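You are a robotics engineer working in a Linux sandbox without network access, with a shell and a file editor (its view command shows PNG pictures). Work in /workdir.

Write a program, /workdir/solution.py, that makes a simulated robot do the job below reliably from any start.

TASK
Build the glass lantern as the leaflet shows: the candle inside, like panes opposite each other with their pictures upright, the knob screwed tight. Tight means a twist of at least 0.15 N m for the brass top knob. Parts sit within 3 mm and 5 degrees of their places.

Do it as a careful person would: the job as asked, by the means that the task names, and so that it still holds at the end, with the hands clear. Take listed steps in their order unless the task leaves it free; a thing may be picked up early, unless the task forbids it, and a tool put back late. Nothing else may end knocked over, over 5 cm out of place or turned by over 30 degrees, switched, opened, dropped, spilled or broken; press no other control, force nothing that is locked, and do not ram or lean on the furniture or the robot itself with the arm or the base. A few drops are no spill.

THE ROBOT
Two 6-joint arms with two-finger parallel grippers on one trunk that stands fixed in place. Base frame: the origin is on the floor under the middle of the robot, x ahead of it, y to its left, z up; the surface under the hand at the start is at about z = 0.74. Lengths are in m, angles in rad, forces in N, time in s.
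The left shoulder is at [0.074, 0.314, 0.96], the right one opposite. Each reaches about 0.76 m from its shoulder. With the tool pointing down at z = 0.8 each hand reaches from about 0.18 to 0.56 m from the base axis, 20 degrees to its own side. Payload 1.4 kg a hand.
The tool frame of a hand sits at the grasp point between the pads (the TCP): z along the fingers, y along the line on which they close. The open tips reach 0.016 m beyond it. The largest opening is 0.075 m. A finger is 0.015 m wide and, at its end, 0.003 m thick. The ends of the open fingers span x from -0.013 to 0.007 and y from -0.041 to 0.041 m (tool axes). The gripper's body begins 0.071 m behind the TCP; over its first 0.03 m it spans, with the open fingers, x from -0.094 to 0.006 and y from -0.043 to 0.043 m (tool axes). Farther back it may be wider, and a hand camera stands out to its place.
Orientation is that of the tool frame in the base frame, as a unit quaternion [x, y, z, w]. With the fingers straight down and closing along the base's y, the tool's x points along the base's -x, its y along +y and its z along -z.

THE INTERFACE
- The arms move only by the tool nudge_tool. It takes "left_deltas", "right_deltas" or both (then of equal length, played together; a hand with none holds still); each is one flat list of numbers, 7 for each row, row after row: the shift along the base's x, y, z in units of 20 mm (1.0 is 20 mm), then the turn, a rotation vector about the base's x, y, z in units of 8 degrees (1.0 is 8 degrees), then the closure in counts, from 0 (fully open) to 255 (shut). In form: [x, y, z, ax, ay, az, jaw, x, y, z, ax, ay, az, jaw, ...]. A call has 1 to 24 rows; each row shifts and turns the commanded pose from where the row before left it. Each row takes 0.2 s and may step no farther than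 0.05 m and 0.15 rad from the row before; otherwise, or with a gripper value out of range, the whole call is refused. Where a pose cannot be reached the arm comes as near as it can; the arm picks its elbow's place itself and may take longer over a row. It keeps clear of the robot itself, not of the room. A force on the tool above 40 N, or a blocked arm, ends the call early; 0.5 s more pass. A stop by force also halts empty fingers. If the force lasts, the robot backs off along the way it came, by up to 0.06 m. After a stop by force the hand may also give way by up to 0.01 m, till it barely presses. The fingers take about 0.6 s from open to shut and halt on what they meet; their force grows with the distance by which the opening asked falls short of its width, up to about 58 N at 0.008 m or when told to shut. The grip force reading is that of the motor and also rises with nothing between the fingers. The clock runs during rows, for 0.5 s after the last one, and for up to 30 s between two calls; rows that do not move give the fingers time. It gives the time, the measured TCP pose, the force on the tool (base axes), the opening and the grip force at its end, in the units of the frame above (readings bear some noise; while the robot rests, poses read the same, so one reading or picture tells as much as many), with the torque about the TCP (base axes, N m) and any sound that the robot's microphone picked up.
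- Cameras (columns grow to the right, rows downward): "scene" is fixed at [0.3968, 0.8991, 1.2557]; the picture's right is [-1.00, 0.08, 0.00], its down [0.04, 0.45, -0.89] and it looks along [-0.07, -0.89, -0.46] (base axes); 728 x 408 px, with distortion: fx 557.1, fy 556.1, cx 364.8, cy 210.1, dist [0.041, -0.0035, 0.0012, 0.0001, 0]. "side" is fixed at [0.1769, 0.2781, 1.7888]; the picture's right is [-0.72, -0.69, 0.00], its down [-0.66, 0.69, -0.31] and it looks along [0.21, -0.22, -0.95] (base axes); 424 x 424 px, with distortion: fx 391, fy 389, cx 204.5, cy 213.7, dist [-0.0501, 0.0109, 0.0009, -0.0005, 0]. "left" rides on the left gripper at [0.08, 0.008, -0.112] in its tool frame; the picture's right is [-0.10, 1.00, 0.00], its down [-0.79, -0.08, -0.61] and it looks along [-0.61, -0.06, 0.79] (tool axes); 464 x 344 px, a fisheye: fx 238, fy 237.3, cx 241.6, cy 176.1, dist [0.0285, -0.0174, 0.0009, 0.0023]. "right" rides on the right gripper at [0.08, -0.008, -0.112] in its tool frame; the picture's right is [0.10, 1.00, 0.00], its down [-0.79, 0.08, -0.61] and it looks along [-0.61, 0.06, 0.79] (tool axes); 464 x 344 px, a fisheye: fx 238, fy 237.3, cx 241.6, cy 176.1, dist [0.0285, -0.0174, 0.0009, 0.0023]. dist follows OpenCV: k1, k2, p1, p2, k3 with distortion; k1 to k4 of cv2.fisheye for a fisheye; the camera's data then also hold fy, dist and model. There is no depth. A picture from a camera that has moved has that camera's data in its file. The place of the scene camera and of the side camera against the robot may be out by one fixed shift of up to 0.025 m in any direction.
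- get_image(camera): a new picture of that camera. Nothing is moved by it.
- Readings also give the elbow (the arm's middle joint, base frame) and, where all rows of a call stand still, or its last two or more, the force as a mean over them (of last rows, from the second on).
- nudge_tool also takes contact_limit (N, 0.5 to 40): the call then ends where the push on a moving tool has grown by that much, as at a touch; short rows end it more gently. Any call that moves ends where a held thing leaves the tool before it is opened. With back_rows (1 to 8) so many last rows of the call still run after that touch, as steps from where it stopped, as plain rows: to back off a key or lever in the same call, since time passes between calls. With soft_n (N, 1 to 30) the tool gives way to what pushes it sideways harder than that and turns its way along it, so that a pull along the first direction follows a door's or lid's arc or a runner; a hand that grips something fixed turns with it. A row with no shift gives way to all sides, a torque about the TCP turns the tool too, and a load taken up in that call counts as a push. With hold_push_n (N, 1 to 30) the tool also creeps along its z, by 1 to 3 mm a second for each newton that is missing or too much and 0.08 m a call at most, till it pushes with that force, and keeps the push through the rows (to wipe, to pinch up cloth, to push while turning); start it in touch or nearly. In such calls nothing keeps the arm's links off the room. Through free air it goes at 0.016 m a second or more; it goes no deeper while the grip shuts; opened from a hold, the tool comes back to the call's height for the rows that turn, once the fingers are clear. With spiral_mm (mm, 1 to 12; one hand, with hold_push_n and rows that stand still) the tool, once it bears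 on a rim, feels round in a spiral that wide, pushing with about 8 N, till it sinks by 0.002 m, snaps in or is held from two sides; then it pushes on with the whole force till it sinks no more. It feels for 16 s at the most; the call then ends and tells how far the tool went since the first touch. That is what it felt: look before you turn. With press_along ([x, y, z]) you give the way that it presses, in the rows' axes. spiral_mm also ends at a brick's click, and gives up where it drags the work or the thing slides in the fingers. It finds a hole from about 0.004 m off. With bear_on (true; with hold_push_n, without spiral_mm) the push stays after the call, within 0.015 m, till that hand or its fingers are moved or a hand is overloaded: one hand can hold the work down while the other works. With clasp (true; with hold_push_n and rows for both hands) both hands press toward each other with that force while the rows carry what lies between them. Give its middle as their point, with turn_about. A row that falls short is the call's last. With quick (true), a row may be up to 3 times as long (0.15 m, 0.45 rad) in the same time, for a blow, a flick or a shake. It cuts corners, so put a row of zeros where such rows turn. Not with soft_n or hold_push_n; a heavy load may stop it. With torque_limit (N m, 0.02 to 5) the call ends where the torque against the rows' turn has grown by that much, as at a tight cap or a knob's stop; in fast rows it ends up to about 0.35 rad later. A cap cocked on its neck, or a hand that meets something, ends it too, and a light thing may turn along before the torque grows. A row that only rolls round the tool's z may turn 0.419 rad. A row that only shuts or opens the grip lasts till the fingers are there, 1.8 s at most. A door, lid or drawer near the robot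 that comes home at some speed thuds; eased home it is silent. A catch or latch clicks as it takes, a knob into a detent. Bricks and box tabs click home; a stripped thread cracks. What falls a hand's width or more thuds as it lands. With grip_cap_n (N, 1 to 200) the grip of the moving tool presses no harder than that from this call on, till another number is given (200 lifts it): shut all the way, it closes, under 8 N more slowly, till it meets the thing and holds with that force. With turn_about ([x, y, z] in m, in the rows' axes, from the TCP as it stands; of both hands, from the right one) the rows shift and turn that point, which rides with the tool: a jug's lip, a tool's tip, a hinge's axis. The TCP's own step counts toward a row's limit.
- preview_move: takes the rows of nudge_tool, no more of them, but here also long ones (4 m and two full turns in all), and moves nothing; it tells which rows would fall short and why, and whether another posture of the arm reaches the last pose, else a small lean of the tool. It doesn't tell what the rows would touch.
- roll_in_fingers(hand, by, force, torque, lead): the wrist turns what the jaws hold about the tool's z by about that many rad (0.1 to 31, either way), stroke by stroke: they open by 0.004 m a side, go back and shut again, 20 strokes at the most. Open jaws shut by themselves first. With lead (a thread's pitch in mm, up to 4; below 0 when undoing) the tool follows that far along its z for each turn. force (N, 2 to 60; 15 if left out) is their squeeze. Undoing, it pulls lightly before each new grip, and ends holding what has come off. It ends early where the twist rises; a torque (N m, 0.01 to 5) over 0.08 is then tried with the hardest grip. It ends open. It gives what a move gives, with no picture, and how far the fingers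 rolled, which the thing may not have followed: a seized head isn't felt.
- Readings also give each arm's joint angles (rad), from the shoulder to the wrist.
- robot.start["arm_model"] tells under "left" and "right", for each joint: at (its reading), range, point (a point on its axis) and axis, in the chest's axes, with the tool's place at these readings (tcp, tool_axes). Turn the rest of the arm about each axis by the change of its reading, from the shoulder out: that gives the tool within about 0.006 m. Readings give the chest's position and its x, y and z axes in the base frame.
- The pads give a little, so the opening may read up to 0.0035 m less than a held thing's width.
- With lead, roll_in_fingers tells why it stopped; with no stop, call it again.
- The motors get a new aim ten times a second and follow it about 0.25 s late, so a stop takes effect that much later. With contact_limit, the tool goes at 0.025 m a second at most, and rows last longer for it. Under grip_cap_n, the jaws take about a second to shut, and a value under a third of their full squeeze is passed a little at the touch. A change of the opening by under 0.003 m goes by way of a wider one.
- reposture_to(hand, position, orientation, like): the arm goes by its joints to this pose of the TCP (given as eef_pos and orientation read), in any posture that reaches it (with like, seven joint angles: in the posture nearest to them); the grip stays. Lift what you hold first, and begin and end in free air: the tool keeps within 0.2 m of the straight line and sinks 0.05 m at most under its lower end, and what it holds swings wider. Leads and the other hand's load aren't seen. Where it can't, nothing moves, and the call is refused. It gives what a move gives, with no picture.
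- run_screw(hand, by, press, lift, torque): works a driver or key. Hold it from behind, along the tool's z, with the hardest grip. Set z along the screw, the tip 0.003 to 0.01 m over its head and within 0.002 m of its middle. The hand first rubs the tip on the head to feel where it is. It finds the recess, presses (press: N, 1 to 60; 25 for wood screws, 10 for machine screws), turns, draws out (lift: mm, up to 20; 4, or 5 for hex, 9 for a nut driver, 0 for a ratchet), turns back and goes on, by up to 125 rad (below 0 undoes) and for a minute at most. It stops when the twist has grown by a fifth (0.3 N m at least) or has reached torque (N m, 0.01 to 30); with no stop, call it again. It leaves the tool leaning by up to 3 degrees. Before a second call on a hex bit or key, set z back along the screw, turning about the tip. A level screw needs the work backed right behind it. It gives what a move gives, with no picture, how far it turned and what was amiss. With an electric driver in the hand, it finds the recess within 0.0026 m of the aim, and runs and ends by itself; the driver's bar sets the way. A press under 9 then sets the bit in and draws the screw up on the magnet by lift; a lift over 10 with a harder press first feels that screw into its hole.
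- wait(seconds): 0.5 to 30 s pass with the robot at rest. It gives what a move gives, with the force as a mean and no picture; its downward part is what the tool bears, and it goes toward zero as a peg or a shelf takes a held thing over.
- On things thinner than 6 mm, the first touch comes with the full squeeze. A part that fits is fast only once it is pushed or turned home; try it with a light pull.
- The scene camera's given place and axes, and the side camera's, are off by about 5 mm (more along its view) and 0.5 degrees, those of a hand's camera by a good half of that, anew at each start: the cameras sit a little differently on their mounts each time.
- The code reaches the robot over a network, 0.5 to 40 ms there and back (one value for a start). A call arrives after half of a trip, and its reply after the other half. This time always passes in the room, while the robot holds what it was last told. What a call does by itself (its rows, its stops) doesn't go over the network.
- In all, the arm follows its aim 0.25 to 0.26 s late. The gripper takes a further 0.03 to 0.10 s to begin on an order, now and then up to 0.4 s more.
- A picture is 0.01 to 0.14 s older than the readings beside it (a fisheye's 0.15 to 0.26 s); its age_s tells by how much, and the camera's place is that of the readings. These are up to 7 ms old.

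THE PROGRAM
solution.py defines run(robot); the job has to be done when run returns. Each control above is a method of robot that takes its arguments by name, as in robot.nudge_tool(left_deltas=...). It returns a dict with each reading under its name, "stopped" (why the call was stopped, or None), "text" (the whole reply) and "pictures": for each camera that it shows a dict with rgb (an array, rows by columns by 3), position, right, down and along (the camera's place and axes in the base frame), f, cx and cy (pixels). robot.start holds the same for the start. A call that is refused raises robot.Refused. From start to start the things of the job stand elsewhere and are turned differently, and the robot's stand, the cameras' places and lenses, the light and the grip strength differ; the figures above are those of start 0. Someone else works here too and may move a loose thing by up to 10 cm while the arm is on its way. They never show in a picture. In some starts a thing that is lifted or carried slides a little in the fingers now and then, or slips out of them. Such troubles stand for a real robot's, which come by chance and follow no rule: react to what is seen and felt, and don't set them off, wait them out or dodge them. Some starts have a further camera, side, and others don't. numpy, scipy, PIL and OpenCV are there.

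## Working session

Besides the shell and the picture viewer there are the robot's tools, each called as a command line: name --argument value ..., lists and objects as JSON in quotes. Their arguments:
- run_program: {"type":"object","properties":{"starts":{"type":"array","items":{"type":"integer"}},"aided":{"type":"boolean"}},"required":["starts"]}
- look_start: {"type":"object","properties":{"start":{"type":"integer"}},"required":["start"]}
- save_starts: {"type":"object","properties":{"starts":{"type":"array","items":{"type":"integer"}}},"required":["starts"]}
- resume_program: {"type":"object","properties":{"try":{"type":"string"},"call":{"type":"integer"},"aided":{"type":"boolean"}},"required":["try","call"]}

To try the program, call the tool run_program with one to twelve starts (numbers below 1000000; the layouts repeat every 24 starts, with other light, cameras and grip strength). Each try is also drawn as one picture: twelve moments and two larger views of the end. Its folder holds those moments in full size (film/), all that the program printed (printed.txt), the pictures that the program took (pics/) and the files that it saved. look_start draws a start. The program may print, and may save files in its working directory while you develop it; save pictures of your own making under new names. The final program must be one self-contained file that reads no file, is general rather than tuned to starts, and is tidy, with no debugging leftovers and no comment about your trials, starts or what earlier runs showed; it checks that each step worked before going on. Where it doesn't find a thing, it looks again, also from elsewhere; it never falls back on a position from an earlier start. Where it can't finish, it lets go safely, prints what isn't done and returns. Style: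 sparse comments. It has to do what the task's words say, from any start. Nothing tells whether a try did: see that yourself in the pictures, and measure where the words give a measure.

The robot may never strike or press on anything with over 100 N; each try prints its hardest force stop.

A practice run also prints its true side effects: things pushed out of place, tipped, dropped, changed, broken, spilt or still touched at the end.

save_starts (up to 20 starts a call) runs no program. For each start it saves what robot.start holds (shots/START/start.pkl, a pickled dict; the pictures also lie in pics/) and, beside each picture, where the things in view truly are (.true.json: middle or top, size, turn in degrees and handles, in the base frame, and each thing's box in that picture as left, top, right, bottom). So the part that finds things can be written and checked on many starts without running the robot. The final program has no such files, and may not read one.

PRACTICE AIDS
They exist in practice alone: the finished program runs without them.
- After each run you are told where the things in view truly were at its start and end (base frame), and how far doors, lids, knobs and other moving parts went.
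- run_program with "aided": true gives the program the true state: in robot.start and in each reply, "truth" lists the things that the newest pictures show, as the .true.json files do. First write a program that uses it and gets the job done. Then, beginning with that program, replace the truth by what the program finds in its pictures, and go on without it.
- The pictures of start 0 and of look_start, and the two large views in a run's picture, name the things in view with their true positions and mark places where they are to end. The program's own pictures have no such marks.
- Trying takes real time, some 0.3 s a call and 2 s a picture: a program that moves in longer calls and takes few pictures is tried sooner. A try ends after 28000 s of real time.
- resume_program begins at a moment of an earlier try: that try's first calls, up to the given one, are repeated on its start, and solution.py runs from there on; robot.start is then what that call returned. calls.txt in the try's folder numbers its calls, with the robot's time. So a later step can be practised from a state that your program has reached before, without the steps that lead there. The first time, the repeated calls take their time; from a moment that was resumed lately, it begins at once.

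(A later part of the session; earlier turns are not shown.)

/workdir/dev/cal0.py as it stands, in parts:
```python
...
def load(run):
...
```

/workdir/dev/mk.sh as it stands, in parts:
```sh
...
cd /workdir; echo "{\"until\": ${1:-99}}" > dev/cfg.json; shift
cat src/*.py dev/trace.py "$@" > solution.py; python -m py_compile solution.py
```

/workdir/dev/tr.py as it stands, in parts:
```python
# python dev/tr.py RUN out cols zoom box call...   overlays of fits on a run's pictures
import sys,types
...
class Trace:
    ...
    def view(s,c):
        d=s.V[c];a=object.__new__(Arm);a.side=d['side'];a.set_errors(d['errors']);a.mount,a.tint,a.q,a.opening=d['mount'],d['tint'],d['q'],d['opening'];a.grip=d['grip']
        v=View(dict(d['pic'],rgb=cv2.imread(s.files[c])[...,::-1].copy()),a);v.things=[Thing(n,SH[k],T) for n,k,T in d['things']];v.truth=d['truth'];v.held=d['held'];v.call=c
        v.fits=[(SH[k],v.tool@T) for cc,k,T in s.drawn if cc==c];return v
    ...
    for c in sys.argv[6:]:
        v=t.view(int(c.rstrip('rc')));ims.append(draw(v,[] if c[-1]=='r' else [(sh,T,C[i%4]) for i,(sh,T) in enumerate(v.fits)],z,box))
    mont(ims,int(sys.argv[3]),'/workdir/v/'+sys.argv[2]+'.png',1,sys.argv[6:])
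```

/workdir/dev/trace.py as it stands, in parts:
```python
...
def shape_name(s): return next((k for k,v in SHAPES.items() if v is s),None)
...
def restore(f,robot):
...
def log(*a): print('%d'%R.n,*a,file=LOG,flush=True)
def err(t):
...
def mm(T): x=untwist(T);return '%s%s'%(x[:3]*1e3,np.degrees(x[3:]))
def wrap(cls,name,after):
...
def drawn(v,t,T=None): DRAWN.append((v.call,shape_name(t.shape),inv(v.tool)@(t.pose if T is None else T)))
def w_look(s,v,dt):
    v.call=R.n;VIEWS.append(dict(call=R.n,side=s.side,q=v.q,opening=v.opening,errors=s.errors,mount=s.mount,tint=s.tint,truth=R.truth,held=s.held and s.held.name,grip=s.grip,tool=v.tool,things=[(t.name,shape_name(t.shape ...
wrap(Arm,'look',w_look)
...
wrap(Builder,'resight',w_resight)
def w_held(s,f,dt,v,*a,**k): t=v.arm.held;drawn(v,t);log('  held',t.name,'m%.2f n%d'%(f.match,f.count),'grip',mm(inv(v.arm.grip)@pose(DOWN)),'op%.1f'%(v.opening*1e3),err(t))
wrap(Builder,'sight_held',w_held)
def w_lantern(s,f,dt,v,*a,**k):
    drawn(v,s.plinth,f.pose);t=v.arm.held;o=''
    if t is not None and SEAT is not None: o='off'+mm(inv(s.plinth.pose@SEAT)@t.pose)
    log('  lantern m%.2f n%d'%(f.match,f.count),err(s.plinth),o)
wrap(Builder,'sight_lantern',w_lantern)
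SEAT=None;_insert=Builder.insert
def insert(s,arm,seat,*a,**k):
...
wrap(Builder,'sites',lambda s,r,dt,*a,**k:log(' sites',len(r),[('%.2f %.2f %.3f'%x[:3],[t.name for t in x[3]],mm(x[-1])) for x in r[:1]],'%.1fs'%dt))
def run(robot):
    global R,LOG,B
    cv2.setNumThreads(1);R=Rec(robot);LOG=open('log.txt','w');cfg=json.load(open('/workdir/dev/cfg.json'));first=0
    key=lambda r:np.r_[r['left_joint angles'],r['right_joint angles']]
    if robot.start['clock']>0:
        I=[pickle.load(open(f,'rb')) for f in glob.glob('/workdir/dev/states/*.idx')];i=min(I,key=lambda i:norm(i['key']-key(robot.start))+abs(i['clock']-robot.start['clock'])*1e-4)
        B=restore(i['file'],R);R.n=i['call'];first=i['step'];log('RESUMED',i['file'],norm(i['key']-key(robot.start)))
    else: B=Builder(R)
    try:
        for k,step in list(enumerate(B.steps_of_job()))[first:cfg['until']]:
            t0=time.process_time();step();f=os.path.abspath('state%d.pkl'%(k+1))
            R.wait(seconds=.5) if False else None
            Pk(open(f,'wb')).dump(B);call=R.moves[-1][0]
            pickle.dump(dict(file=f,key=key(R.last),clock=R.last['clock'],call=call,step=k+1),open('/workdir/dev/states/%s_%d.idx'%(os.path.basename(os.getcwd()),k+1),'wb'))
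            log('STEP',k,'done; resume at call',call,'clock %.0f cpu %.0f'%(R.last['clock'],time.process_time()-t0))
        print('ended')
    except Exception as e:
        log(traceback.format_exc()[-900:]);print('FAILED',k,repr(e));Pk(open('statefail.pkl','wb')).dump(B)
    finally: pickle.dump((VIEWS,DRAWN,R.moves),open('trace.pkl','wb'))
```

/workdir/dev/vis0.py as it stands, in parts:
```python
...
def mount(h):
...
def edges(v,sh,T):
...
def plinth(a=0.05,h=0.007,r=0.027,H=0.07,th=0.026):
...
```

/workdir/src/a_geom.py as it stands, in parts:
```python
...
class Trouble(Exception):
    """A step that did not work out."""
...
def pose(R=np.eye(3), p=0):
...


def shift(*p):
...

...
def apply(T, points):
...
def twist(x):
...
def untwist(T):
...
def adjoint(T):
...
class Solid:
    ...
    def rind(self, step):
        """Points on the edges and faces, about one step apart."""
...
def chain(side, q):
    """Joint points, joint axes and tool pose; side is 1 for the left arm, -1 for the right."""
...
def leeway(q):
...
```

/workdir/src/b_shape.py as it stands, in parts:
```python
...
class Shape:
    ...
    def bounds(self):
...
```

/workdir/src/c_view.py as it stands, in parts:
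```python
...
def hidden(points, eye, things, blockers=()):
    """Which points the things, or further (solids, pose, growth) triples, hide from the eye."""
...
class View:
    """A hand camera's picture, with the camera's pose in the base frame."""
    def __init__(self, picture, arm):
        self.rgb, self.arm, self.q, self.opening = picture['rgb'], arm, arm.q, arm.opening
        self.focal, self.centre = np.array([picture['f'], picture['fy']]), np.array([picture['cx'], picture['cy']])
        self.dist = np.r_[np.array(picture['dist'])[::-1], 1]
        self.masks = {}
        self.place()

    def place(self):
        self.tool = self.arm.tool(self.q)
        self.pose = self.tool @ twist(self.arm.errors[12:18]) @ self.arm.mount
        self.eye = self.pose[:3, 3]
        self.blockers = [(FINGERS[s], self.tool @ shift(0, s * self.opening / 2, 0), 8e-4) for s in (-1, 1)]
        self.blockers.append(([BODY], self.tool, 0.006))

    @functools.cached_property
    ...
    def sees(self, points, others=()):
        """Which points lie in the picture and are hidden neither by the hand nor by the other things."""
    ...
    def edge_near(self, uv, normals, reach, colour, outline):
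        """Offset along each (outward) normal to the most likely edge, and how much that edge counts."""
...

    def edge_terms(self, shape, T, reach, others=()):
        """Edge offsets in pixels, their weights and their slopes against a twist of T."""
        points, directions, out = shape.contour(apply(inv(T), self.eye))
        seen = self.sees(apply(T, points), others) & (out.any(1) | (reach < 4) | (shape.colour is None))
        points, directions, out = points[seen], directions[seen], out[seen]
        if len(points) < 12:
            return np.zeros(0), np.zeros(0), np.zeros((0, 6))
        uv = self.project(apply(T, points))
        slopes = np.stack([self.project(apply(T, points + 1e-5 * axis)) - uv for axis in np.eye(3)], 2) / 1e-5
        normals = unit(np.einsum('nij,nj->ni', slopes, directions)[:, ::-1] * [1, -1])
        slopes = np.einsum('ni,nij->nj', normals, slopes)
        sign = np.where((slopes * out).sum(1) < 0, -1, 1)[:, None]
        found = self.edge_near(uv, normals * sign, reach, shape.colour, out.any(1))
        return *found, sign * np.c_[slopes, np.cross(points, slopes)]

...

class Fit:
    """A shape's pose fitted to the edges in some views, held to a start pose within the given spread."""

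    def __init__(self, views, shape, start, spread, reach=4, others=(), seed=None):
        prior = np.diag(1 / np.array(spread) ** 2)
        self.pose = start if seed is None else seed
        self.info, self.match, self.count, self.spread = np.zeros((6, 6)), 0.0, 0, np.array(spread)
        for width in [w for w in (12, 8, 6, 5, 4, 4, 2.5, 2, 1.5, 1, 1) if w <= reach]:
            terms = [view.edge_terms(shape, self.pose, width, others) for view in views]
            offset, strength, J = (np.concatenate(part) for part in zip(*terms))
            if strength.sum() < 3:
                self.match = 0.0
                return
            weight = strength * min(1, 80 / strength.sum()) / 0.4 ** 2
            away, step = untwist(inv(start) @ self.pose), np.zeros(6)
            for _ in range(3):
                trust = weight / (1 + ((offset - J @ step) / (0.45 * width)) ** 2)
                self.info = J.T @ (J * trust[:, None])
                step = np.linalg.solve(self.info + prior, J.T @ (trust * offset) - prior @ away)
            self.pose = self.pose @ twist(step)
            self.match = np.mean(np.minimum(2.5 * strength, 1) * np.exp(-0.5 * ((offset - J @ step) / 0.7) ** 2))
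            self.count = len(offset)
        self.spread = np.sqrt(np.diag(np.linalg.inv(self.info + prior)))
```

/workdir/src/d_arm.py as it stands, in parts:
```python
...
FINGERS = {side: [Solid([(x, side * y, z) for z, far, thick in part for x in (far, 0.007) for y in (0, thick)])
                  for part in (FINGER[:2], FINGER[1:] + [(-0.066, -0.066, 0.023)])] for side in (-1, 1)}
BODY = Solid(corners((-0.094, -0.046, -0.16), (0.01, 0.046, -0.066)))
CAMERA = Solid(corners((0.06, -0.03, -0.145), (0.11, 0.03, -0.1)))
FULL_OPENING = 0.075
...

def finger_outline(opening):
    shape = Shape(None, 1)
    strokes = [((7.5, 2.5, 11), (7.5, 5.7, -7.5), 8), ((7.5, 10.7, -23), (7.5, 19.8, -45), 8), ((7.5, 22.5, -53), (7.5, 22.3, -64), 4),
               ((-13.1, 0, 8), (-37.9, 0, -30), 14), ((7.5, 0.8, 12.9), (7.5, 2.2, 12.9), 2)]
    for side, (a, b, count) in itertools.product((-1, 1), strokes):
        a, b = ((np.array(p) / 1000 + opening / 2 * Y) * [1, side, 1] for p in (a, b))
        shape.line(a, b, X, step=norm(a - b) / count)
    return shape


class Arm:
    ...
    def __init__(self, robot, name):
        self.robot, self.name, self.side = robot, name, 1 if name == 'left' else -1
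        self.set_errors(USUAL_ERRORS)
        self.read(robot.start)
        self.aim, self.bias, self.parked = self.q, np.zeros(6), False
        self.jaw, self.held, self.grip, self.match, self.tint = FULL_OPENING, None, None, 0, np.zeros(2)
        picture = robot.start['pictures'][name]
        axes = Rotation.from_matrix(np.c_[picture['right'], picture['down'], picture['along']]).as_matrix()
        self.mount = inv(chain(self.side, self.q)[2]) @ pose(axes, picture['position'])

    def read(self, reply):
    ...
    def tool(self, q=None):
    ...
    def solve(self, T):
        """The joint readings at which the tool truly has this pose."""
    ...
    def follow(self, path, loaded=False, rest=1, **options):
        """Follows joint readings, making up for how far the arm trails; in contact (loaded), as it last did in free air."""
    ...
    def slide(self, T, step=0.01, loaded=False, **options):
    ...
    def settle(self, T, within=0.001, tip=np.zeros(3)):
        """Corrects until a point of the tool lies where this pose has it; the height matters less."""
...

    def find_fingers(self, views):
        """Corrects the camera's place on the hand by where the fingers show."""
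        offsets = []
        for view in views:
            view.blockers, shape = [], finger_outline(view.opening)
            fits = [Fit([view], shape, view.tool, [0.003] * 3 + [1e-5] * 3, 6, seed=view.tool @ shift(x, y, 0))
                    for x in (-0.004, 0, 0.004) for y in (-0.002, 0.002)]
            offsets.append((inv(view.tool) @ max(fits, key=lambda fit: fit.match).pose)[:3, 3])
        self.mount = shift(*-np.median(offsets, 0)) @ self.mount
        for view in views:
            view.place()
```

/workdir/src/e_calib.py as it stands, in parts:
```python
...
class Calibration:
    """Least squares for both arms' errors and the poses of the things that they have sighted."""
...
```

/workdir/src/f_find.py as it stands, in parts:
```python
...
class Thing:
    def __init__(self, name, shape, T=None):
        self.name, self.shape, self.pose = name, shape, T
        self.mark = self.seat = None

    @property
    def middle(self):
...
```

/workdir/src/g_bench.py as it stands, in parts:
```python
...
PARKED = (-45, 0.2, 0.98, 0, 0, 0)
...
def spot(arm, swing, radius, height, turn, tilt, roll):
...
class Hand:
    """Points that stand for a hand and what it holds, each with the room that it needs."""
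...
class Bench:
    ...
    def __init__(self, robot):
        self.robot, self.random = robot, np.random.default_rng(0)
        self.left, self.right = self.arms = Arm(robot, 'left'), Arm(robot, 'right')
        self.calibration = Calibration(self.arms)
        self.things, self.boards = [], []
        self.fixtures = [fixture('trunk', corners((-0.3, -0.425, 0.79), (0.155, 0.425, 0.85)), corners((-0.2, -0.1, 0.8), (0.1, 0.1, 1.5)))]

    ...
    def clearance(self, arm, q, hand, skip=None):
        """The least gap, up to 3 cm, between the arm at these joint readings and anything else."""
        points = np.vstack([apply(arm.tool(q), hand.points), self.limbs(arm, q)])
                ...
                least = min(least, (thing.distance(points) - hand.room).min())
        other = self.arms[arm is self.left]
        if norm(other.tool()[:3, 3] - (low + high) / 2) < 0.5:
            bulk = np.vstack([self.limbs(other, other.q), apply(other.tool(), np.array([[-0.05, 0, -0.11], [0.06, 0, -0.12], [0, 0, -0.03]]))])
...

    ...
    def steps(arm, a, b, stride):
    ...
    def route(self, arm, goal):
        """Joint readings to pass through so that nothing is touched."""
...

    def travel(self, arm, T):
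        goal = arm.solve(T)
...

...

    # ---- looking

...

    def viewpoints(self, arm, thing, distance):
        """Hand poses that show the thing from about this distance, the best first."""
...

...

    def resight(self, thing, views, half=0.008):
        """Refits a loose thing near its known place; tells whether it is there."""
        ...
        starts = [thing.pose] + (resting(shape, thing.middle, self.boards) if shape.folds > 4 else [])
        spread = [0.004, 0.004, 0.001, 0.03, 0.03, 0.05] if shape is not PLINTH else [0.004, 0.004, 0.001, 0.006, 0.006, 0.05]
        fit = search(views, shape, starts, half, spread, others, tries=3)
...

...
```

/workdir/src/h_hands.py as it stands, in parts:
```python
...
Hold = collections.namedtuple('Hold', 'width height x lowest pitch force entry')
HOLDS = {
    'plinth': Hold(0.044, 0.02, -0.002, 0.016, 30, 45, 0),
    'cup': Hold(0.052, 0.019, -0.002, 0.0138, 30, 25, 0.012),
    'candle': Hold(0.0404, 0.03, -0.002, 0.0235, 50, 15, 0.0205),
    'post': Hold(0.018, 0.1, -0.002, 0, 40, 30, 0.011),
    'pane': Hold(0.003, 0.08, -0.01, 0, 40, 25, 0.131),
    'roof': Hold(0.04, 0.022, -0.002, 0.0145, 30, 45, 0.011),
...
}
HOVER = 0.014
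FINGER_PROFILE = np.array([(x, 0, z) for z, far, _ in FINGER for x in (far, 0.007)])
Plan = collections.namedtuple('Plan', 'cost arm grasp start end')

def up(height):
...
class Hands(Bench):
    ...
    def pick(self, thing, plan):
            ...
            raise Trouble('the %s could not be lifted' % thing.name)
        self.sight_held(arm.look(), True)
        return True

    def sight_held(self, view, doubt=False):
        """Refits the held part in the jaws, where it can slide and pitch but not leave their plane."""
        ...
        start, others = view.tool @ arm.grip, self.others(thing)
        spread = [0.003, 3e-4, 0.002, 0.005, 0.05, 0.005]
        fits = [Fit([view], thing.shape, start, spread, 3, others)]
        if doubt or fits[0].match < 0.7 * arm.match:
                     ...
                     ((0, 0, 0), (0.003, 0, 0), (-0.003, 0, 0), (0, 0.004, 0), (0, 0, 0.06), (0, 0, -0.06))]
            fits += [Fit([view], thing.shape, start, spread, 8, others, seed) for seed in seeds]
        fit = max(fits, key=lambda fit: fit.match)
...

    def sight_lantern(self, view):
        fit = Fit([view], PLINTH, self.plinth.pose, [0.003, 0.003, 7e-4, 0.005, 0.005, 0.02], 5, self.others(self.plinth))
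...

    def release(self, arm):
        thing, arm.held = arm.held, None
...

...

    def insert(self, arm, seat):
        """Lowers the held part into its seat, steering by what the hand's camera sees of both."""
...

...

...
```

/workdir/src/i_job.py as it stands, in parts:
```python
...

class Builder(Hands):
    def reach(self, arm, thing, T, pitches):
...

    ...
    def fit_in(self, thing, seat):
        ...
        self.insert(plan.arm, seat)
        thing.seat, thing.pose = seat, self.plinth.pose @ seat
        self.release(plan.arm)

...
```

```bash
cd /workdir; python - <<'E'
p='src/c_view.py';s=open(p).read()
a=s.index("class Fit:")
s=s[:a]+'''class Link:
    """An unknown pose, held to its start within the given spread."""

    def __init__(self, start, spread=(1e-7,) * 6, seed=None):
        self.start, self.spread, self.pose = start, np.array(spread), start if seed is None else seed


def adjust(sights, reach):
    """Fits links to edges. A sight is a view, a shape, the links whose product is its pose, and what may hide it.

    Gives each sight's match and count of edge points, and the information gained on the links."""
    links = list(dict.fromkeys(link for sight in sights for link in sight[2]))
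    prior = np.diag(np.concatenate([link.spread for link in links]) ** -2)
    for width in [w for w in (12, 8, 6, 5, 4, 4, 2.5, 2, 1.5, 1, 1) if w <= reach]:
        terms = []
        for k, (view, shape, factors, others) in enumerate(sights):
            T, start = (functools.reduce(np.matmul, poses) for poses in zip(*[(link.pose, link.start) for link in factors]))
            offset, strength, slopes = view.edge_terms(shape, T, width, others, start)
            J, tail = np.zeros((len(offset), len(links), 6)), np.eye(4)
            for link in factors[::-1]:
                J[:, links.index(link)], tail = slopes @ adjoint(inv(tail)), link.pose @ tail
            weight = strength * min(1, 80 / (strength.sum() + 1e-9)) / 0.4 ** 2
            terms.append((offset, strength, weight, J.reshape(len(offset), len(prior)), np.full(len(offset), k)))
        offset, strength, weight, J, owner = map(np.concatenate, zip(*terms))
        away, step = np.concatenate([untwist(inv(link.start) @ link.pose) for link in links]), np.zeros(len(prior))
        for _ in range(3):
            trust = weight / (1 + ((offset - J @ step) / (0.45 * width)) ** 2)
            info = J.T @ (J * trust[:, None])
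            step = np.linalg.solve(info + prior, J.T @ (trust * offset) - prior @ away)
        for link, part in zip(links, step.reshape(-1, 6)):
            link.pose = link.pose @ twist(part)
    hits = np.minimum(2.5 * strength, 1) * np.exp(-0.5 * ((offset - J @ step) / 0.7) ** 2)
    counts = np.bincount(owner, minlength=len(sights))
    return np.bincount(owner, hits, len(sights)) / np.maximum(counts, 1), counts, info


class Fit:
    """One shape's pose fitted to the edges in some views."""

    def __init__(self, views, shape, start, spread, reach=4, others=(), seed=None):
        link = Link(start, spread, seed)
        matches, counts, self.info = adjust([(view, shape, [link], others) for view in views], reach)
        self.pose, self.count, self.match = link.pose, counts.sum(), matches @ counts / max(counts.sum(), 1)
'''
s=s.replace("def edge_terms(self, shape, T, reach, others=()):\n        \"\"\"Edge offsets in pixels, their weights and their slopes against a twist of T.\"\"\"",
"def edge_terms(self, shape, T, reach, others, start):\n        \"\"\"Edge offsets in pixels, their weights and their slopes against a twist of T; the others hide it as at its start.\"\"\"")
s=s.replace("seen = self.sees(apply(T, points), others) & (out.any(1) | (reach < 4) | (shape.colour is None))",
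"seen = self.sees(apply(T, points)) & (out.any(1) | (reach < 4) | (shape.colour is None))\n        seen[seen] = ~hidden(apply(start, points[seen]), self.eye, others)")
s=s.replace("found = self.edge_near(uv, normals * sign, reach, shape.colour, out.any(1))","colour = None if shape in PANES and reach < 2.5 else shape.colour  # their rims are grey\n        found = self.edge_near(uv, normals * sign, reach, colour, out.any(1))")
s=s.replace("""        self.masks = {}
        self.place()""","""        self.masks, self.other_hand = {}, hand_solids(arm.other.tool(), arm.other.opening, 0.004)
        self.place()""")
s=s.replace("""        self.blockers = [(FINGERS[s], self.tool @ shift(0, s * self.opening / 2, 0), 8e-4) for s in (-1, 1)]
        self.blockers.append(([BODY], self.tool, 0.006))
""","""        self.blockers = hand_solids(self.tool, self.opening, 8e-4)[:3] + self.other_hand
""")
open(p,'w').write(s)
p='src/d_arm.py';s=open(p).read()
s=s.replace("def finger_outline(",'''def hand_solids(tool, opening, grow):
    fingers = [(FINGERS[side], tool @ shift(0, side * opening / 2, 0), grow) for side in (-1, 1)]
    return fingers + [([BODY], tool, grow + 0.005), ([CAMERA], tool, grow + 0.005)]


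def finger_outline(''')
s=s.replace("self.jaw, self.held, self.grip, self.match, self.tint = FULL_OPENING, None, None, 0, np.zeros(2)","self.jaw, self.held, self.grip, self.match, self.tint = FULL_OPENING, None, None, 0, np.zeros(2)\n        self.other = None")
s=s.replace("        self.mount = inv(chain(self.side, self.q)[2]) @ pose(axes, picture['position'])\n","        self.mount = inv(chain(self.side, self.q)[2]) @ pose(axes, picture['position'])\n")
s=s.replace("    def find_fingers(",'''    def foresee(self, q):
        """The view that the camera would have at these joint readings, with the jaws open."""
        view = View(self.lens, self)
        view.q, view.opening = q, self.opening if self.held else FULL_OPENING
        view.place()
        return view

    def find_fingers(''')
s=s.replace("picture = robot.start['pictures'][name]","self.lens = picture = robot.start['pictures'][name]")
open(p,'w').write(s)

p='src/g_bench.py';s=open(p).read()
s=s.replace("        self.calibration = Calibration(self.arms)\n","        self.left.other, self.right.other = self.right, self.left\n        self.calibration = Calibration(self.arms)\n")
s=s.replace("        other = self.arms[arm is self.left]\n        if norm(other","        other = arm.other\n        if norm(other")
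a=s.index("    def travel(");b=s.index("    # ---- looking")
s=s[:a]+'''    def travel(self, arm, T, alone=True):
        goal = arm.solve(T)
        if leeway(goal) < -0.03:
            raise Trouble('out of reach for the %s arm' % arm.name)
        if alone and not arm.other.parked:
            self.park(arm.other)
        arm.parked, way = False, [arm.q] + self.route(arm, goal)
        path = []
        for a, b in zip(way, way[1:]):
            path += self.steps(arm, a, b, 0.02 if arm.held else 0.035) + [b]
        if not arm.follow(path):
            raise Trouble('the %s arm was stopped on its way' % arm.name)

    def park(self, arm):
        self.travel(arm, spot(arm, *PARKED), alone=False)
        arm.parked = True

'''+s[b:]
a=s.index("    def viewpoints(");b=s.index("    def resight(")
s=s[:a]+'''    def viewpoints(self, arm, things, distances, rises, worth=lambda way: 1):
        """Hand poses from which the things show well, the best first; worth rates the direction towards the camera."""
        centre, found = np.mean([thing.middle for thing in things], 0), []
        homeward = np.arctan2(0.3 * arm.side - centre[1], 0.06 - centre[0])
        marks = [(apply(thing.pose, thing.shape.rind[::len(thing.shape.rind) // 25]), self.others(thing)) for thing in things]
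        for swing, rise, distance in itertools.product(rad(np.arange(-90, 91, 18)), rad(rises), distances):
            way = rz(homeward + swing) @ ry(-rise) @ X
            eye, shown = centre + distance * way, None
            for roll in rad([0, -45, 45, -90, 90]):
                R = rot(roll * way) @ rz(homeward + swing + np.pi) @ ry(rise - rad(73)) @ DOWN
                T = pose(R, eye - R @ arm.mount[:3, 3])
                q = arm.solve(T)
                if leeway(q) > 0.05:
                    shown = shown or [~hidden(points, eye, others) for points, others in marks]
                    view = arm.foresee(q)
                    seen = [(view.sees(points) & free).mean() for (points, _), free in zip(marks, shown)]
                    found.append(((min(seen) + np.mean(seen)) * worth(way) / np.sqrt(distance) - abs(roll) / 30, T))
        hand = Hand(FULL_OPENING, arm.held and arm.held.shape, arm.grip)
        return (T for _, T in sorted(found, key=lambda item: -item[0]) if self.clearance(arm, arm.solve(T), hand) > 0.02)

    def look_at(self, arm, thing, distance, count):
        """Pictures of the thing from different sides."""
        views, arm.jaw = [], arm.jaw if arm.held else FULL_OPENING
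        for T in self.viewpoints(arm, [thing], (distance, 1.2 * distance), (40, 55, 70), lambda way: 1 + way[2] / 2):
            if all(norm((T @ arm.mount)[:3, 3] - view.eye) > 0.3 * distance for view in views):
                self.travel(arm, T)
                views.append(arm.look())
                if len(views) == count:
                    break
        return views

'''+s[b:]
s=s.replace("spread = [0.004, 0.004, 0.001, 0.03, 0.03, 0.05] if shape is not PLINTH else [0.004, 0.004, 0.001, 0.006, 0.006, 0.05]",
"spread = [0.004, 0.004, 0.001, 0.006 if shape is PLINTH else 0.03, 0.006 if shape in [PLINTH] + PANES else 0.03, 0.05]")
open(p,'w').write(s)

p='src/f_find.py';s=open(p).read()
s=s.replace("        self.mark = self.seat = None\n","        self.mark = self.seat = None\n        self.play = np.eye(4)\n")
open(p,'w').write(s)

p='src/h_hands.py';s=open(p).read()
s=s.replace("'pane': Hold(0.003, 0.08, -0.01, 0, 40, 25, 0.131)","'pane': Hold(0.003, 0.08, -0.01, 0, 40, 50, 0.131)")
s=s.replace("        self.sight_held(arm.look(), True)\n        return True","        if thing.name != 'pane':\n            self.sight_held(arm.look(), True)\n        return True")
s=s.replace("        spread = [0.003, 3e-4, 0.002, 0.005, 0.05, 0.005]\n        fits = [Fit([view], thing.shape, start, spread, 3, others)]","        fits = [Fit([view], thing.shape, start, IN_JAWS, 3, others)]").replace("start, spread, 8, others, seed)","start, IN_JAWS, 8, others, seed)")
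s=s.replace("HOVER = 0.014\n","HOVER = 0.014\nIN_JAWS = (0.003, 3e-4, 0.002, 0.005, 0.05, 0.005)\n")
a=s.index("    def sight_lantern(");b=s.index("    def release(")
s=s[:a]+s[b:]
a=s.index("    def insert(")
s=s[:a].rstrip()+'\n'
open(p,'w').write(s)

open('src/i_fit.py','w').write('''

# ---------------------------------------------------------------- fitting parts in

class Fitter(Hands):
    """Lowering a held part into its seat, steered by what the cameras see of both."""

    def seated(self):
        return [thing for thing in self.things if thing.seat is not None]

    def set_plinth(self, T):
        self.plinth.pose = T
        for thing in self.seated():
            thing.pose = T @ thing.seat @ thing.play

    def supports(self, thing, seat):
        """The loose parts of the lantern into or onto which this one goes."""
        if thing.name in ('pane', 'roof'):
            return [post for post in self.seated() if post.name == 'post' and norm((post.seat - seat)[:2, 3]) < 0.08]
        return [self.roof] if thing.name in ('cowl', 'knob') else []

    def target(self, thing, seat):
        """The seat's pose, shifted and turned as the tops of its supports stand."""
        supports = self.supports(thing, seat)
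        if not supports:
            return self.plinth.pose @ seat
        due, found = (np.array([apply(inv(seat) @ part.seat @ (part.play if loose else np.eye(4)), part.shape.bounds[1] * Z)
                                for part in supports]) for loose in (False, True))
        turn = np.cross(due, found - due)[:, 2].sum() / ((due[:, :2] ** 2).sum() + 1e-4)
        return self.plinth.pose @ seat @ pose(rz(turn), (found - due).mean(0) * [1, 1, 0])

    def sight_work(self, views, reach=4):
        """Fits the lantern, its loose parts, the held part and the second camera's drift to the pictures, all at once."""
        arm, held = views[0].arm, views[0].arm.held
        base = Link(self.plinth.pose, [0.002, 0.002, 7e-4, 0.004, 0.004, 0.015])
        parts = {self.plinth: [base]}
        for thing in self.seated():
            if thing.name in ('post', 'roof'):
                parts[thing] = [base, Link(thing.seat @ thing.play, [4e-4, 4e-4, 2e-4, 0.004, 0.004, 0.02])]
        if held:
            parts[held] = [Link(views[0].tool @ arm.grip, IN_JAWS)]
        centre = self.plinth.middle + 0.1 * Z
        drift = [Link(shift(*centre), [0.002] * 3 + [0.008] * 3), Link(shift(*-centre))]
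        pairs = list(itertools.product(views, parts))
        sights = [(view, thing.shape, drift * (view is not views[0]) + parts[thing], self.others(thing)) for view, thing in pairs]
        matches, counts, _ = adjust(sights, reach)
        for thing in self.seated():
            thing.play = inv(thing.seat) @ parts[thing][1].pose if thing in parts else thing.play
        self.set_plinth(base.pose)
        if held:
            held.pose = parts[held][0].pose
            arm.grip = inv(views[0].tool) @ held.pose
        matches, counts = matches.reshape(len(views), -1), counts.reshape(len(views), -1)
        self.debug = sights, matches, counts, list(parts)
        return dict(zip(parts, (matches * counts).sum(0) / np.maximum(counts.sum(0), 1)))

    def watch(self, holder, seat):
        """Brings the free hand to where it sees the held part and its supports from the side."""
        arm, thing = holder.other, holder.held
        lowest, hover = holder.solve(self.plinth.pose @ seat @ inv(holder.grip)), holder.q
        normal, hand = (self.plinth.pose @ seat)[:3, 1], Hand(FULL_OPENING)
        worth = (lambda way: abs(way @ normal)) if thing.name == 'pane' else (lambda way: 1)
        for T in self.viewpoints(arm, self.supports(thing, seat) + [thing], (0.24, 0.28, 0.33), (10, 22, 34), worth):
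            holder.q = lowest
            gap, holder.q = self.clearance(arm, arm.solve(T), hand), hover
            if gap > 0.015:
                arm.jaw = FULL_OPENING
                return self.travel(arm, T, alone=False)
        raise Trouble('the %s cannot be watched' % thing.name)

    def insert(self, arm, seat):
        thing, entry = arm.held, HOLDS[arm.held.name].entry
        watched = thing.name in ('pane', 'roof')

        def goal(height):
            return up(height) @ self.target(thing, seat) @ inv(arm.grip)

        def look(reach=4):
            views = [arm.look()] + [arm.other.look() for _ in range(watched)]
            if thing.name != 'pane':
                self.sight_held(views[0])
            self.sight_work(views, reach)
            return untwist(inv(self.target(thing, seat)) @ thing.pose)

        self.travel(arm, goal(entry + HOVER))
        if watched:
            self.watch(arm, seat)
        for attempt in range(6):
            look(8)
            for k in range(6):
                arm.settle(goal(entry + 0.004), 0.001, arm.grip[:3, 3])
                off = look()
                if norm(off[:2]) < 6e-4 + 1e-4 * k and norm(off[3:]) < 0.012 + 0.002 * k:
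                    break
            for level in (entry - 0.005, entry - 0.018) if thing.name == 'pane' else (entry - 0.007,):
                arm.slide(up(level - 0.001 - off[2]) @ arm.tool(), 0.002)
                off = look()
                if off[2] > level + 0.003 or norm(off[3:5]) > 0.04:
                    break
            else:
                arm.slide(goal(-0.005), 0.004)
                off = look()
                if off[2] < 0.002:
                    return
            arm.slide(up(entry + 0.008 - off[2]) @ arm.tool(), 0.004)
        raise Trouble('the %s would not go in' % thing.name)
''')
import os
os.rename('src/i_job.py','src/j_job.py')
p='src/j_job.py';s=open(p).read()
s=s.replace("class Builder(Hands)","class Builder(Fitter)").replace("thing.seat, thing.pose = seat, self.plinth.pose @ seat","thing.seat, thing.pose = seat, self.plinth.pose @ seat")
open(p,'w').write(s)

s=open('dev/trace.py').read()
a=s.index("def w_lantern");b=s.index("SEAT=None;_insert")
s=s[:a]+'''def w_work(s,f,dt,views,*a,**k):
    sights,M,C,parts=s.debug;del s.debug;t=views[0].arm.held;o=''
    for v,sh,links,_ in sights: DRAWN.append((v.call,shape_name(sh),inv(v.tool)@functools.reduce(np.matmul,[l.pose for l in links])))
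    if t is not None and SEAT is not None: o='off'+mm(inv(s.target(t,SEAT))@t.pose)+' '+err(t)+' grip'+mm(inv(views[0].arm.grip)@pose(DOWN))
    log('  work',' | '.join(' '.join('%d/%d'%(m*100,c) for m,c in zip(*x)) for x in zip(M,C)),err(s.plinth),o,'%.1fs'%dt)
wrap(Builder,'sight_work',w_work)
'''+s[b:]
s=s.replace("B=restore(i['file'],R);","B=restore(i['file'],R);patch(B);")
s=s.replace("def run(robot):","""def patch(B):
    import copy
    B.left.other,B.right.other=B.right,B.left
    for t in B.things+B.boards+B.fixtures: t.__dict__.setdefault('play',np.eye(4))
    for a in B.arms:
        if not hasattr(a,'lens'): a.lens=pickle.load(open('/workdir/runs/006_start32/log.pkl','rb'))[0][2]['pictures'][a.name]
def run(robot):""")
s=s.replace("tool=v.tool,things","tool=v.tool,other_hand=[x[1:] for x in v.other_hand],things")
s=s.replace("def w_held(s,f,dt,v,*a,**k): t=v.arm.held;drawn(v,t);log(","def w_held(s,f,dt,v,*a,**k): t=v.arm.held;SEAT is None and drawn(v,t);SEAT is None and log(")
open('dev/trace.py','w').write(s)
s=open('dev/tr.py').read()
s=s.replace("a.grip=d['grip']","a.grip=d['grip'];a.other=types.SimpleNamespace(tool=lambda:d['other_hand'][2][0] if 'other_hand' in d else shift(9,9,9),opening=norm((d['other_hand'][0][0]-d['other_hand'][1][0])[:3,3]) if 'other_hand' in d else 0)")
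s=s.replace("[(sh,T,C[i%4]) for i,(sh,T) in enumerate(v.fits)]","[(sh,T,C[i%4],[x for x in v.things if norm(x.middle-apply(T,sh.middle))>.012 and x.name!='board']) for i,(sh,T) in enumerate(v.fits)]")
open('dev/tr.py','w').write(s)
E
grep -n "set_plinth" src/*.py; dev/mk.sh 14
```

```text
src/i_fit.py:11:    def set_plinth(self, T):
src/i_fit.py:49:        self.set_plinth(base.pose)
```

resume_program --try "007_start32" --call 294 --aided true

```text
start 32: the program ran to its end; ended at 524 s after 175 calls; force stops 0; side effects: lantern pane1 is still touched; picture: runs/013_start32/film.png
truly, at the start (base frame, m): lantern plinth middle [0.409, 0.143, 0.753], turned 132.0 degrees; grooved post middle [0.304, 0.343, 0.818], turned -86.0 degrees; grooved post middle [0.368, 0.347, 0.818], turned -86.0 degrees; grooved post middle [0.432, 0.351, 0.818], turned -86.0 degrees; grooved post middle [0.496, 0.355, 0.818], turned -86.0 degrees; sand dollar pane middle [0.363, 0.467, 0.805], turned -86.0 degrees; starfish pane middle [0.3, 0.463, 0.805], turned -86.0 degrees; starfish pane middle [0.427, 0.471, 0.805], turned -86.0 degrees; sand dollar pane middle [0.491, 0.475, 0.805], turned -86.0 degrees; brass candle cup middle [0.233, 0.22, 0.752], turned 40.0 degrees; stub candle middle [0.236, 0.051, 0.758], turned 133.0 degrees; lantern roof middle [0.502, -0.039, 0.778], turned -93.0 degrees; copper cowl middle [0.486, -0.286, 0.76], turned 165.0 degrees; brass top knob middle [0.232, -0.14, 0.754], turned -42.0 degrees; pane board middle [0.395, 0.429, 0.749], turned -86.0 degrees; roof board middle [0.404, -0.18, 0.746], turned -90.0 degrees
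truly, at the end (base frame, m): lantern plinth middle [0.323, 0.121, 0.753], turned 120.0 degrees; grooved post middle [0.342, 0.189, 0.826], turned -150.0 degrees; grooved post middle [0.255, 0.139, 0.826], turned -151.0 degrees; grooved post middle [0.304, 0.053, 0.826], turned -150.0 degrees; grooved post middle [0.391, 0.103, 0.826], turned -150.0 degrees; sand dollar pane middle [0.364, 0.467, 0.805], turned -86.0 degrees; starfish pane middle [0.3, 0.16, 0.953], turned -150.0 degrees; starfish pane middle [0.428, 0.471, 0.805], turned -86.0 degrees; sand dollar pane middle [0.492, 0.475, 0.805], turned -86.0 degrees; brass candle cup middle [0.323, 0.122, 0.766], turned 25.0 degrees; stub candle middle [0.323, 0.122, 0.776], turned 163.0 degrees; lantern roof middle [0.502, -0.039, 0.778], turned -93.0 degrees; copper cowl middle [0.486, -0.286, 0.76], turned 165.0 degrees; brass top knob middle [0.232, -0.14, 0.754], turned -42.0 degrees; roof board middle [0.404, -0.18, 0.746], turned -90.0 degrees; pane board middle [0.395, 0.429, 0.749], turned -86.0 degrees
FAILED 8 Trouble('the pane would not go in')
```

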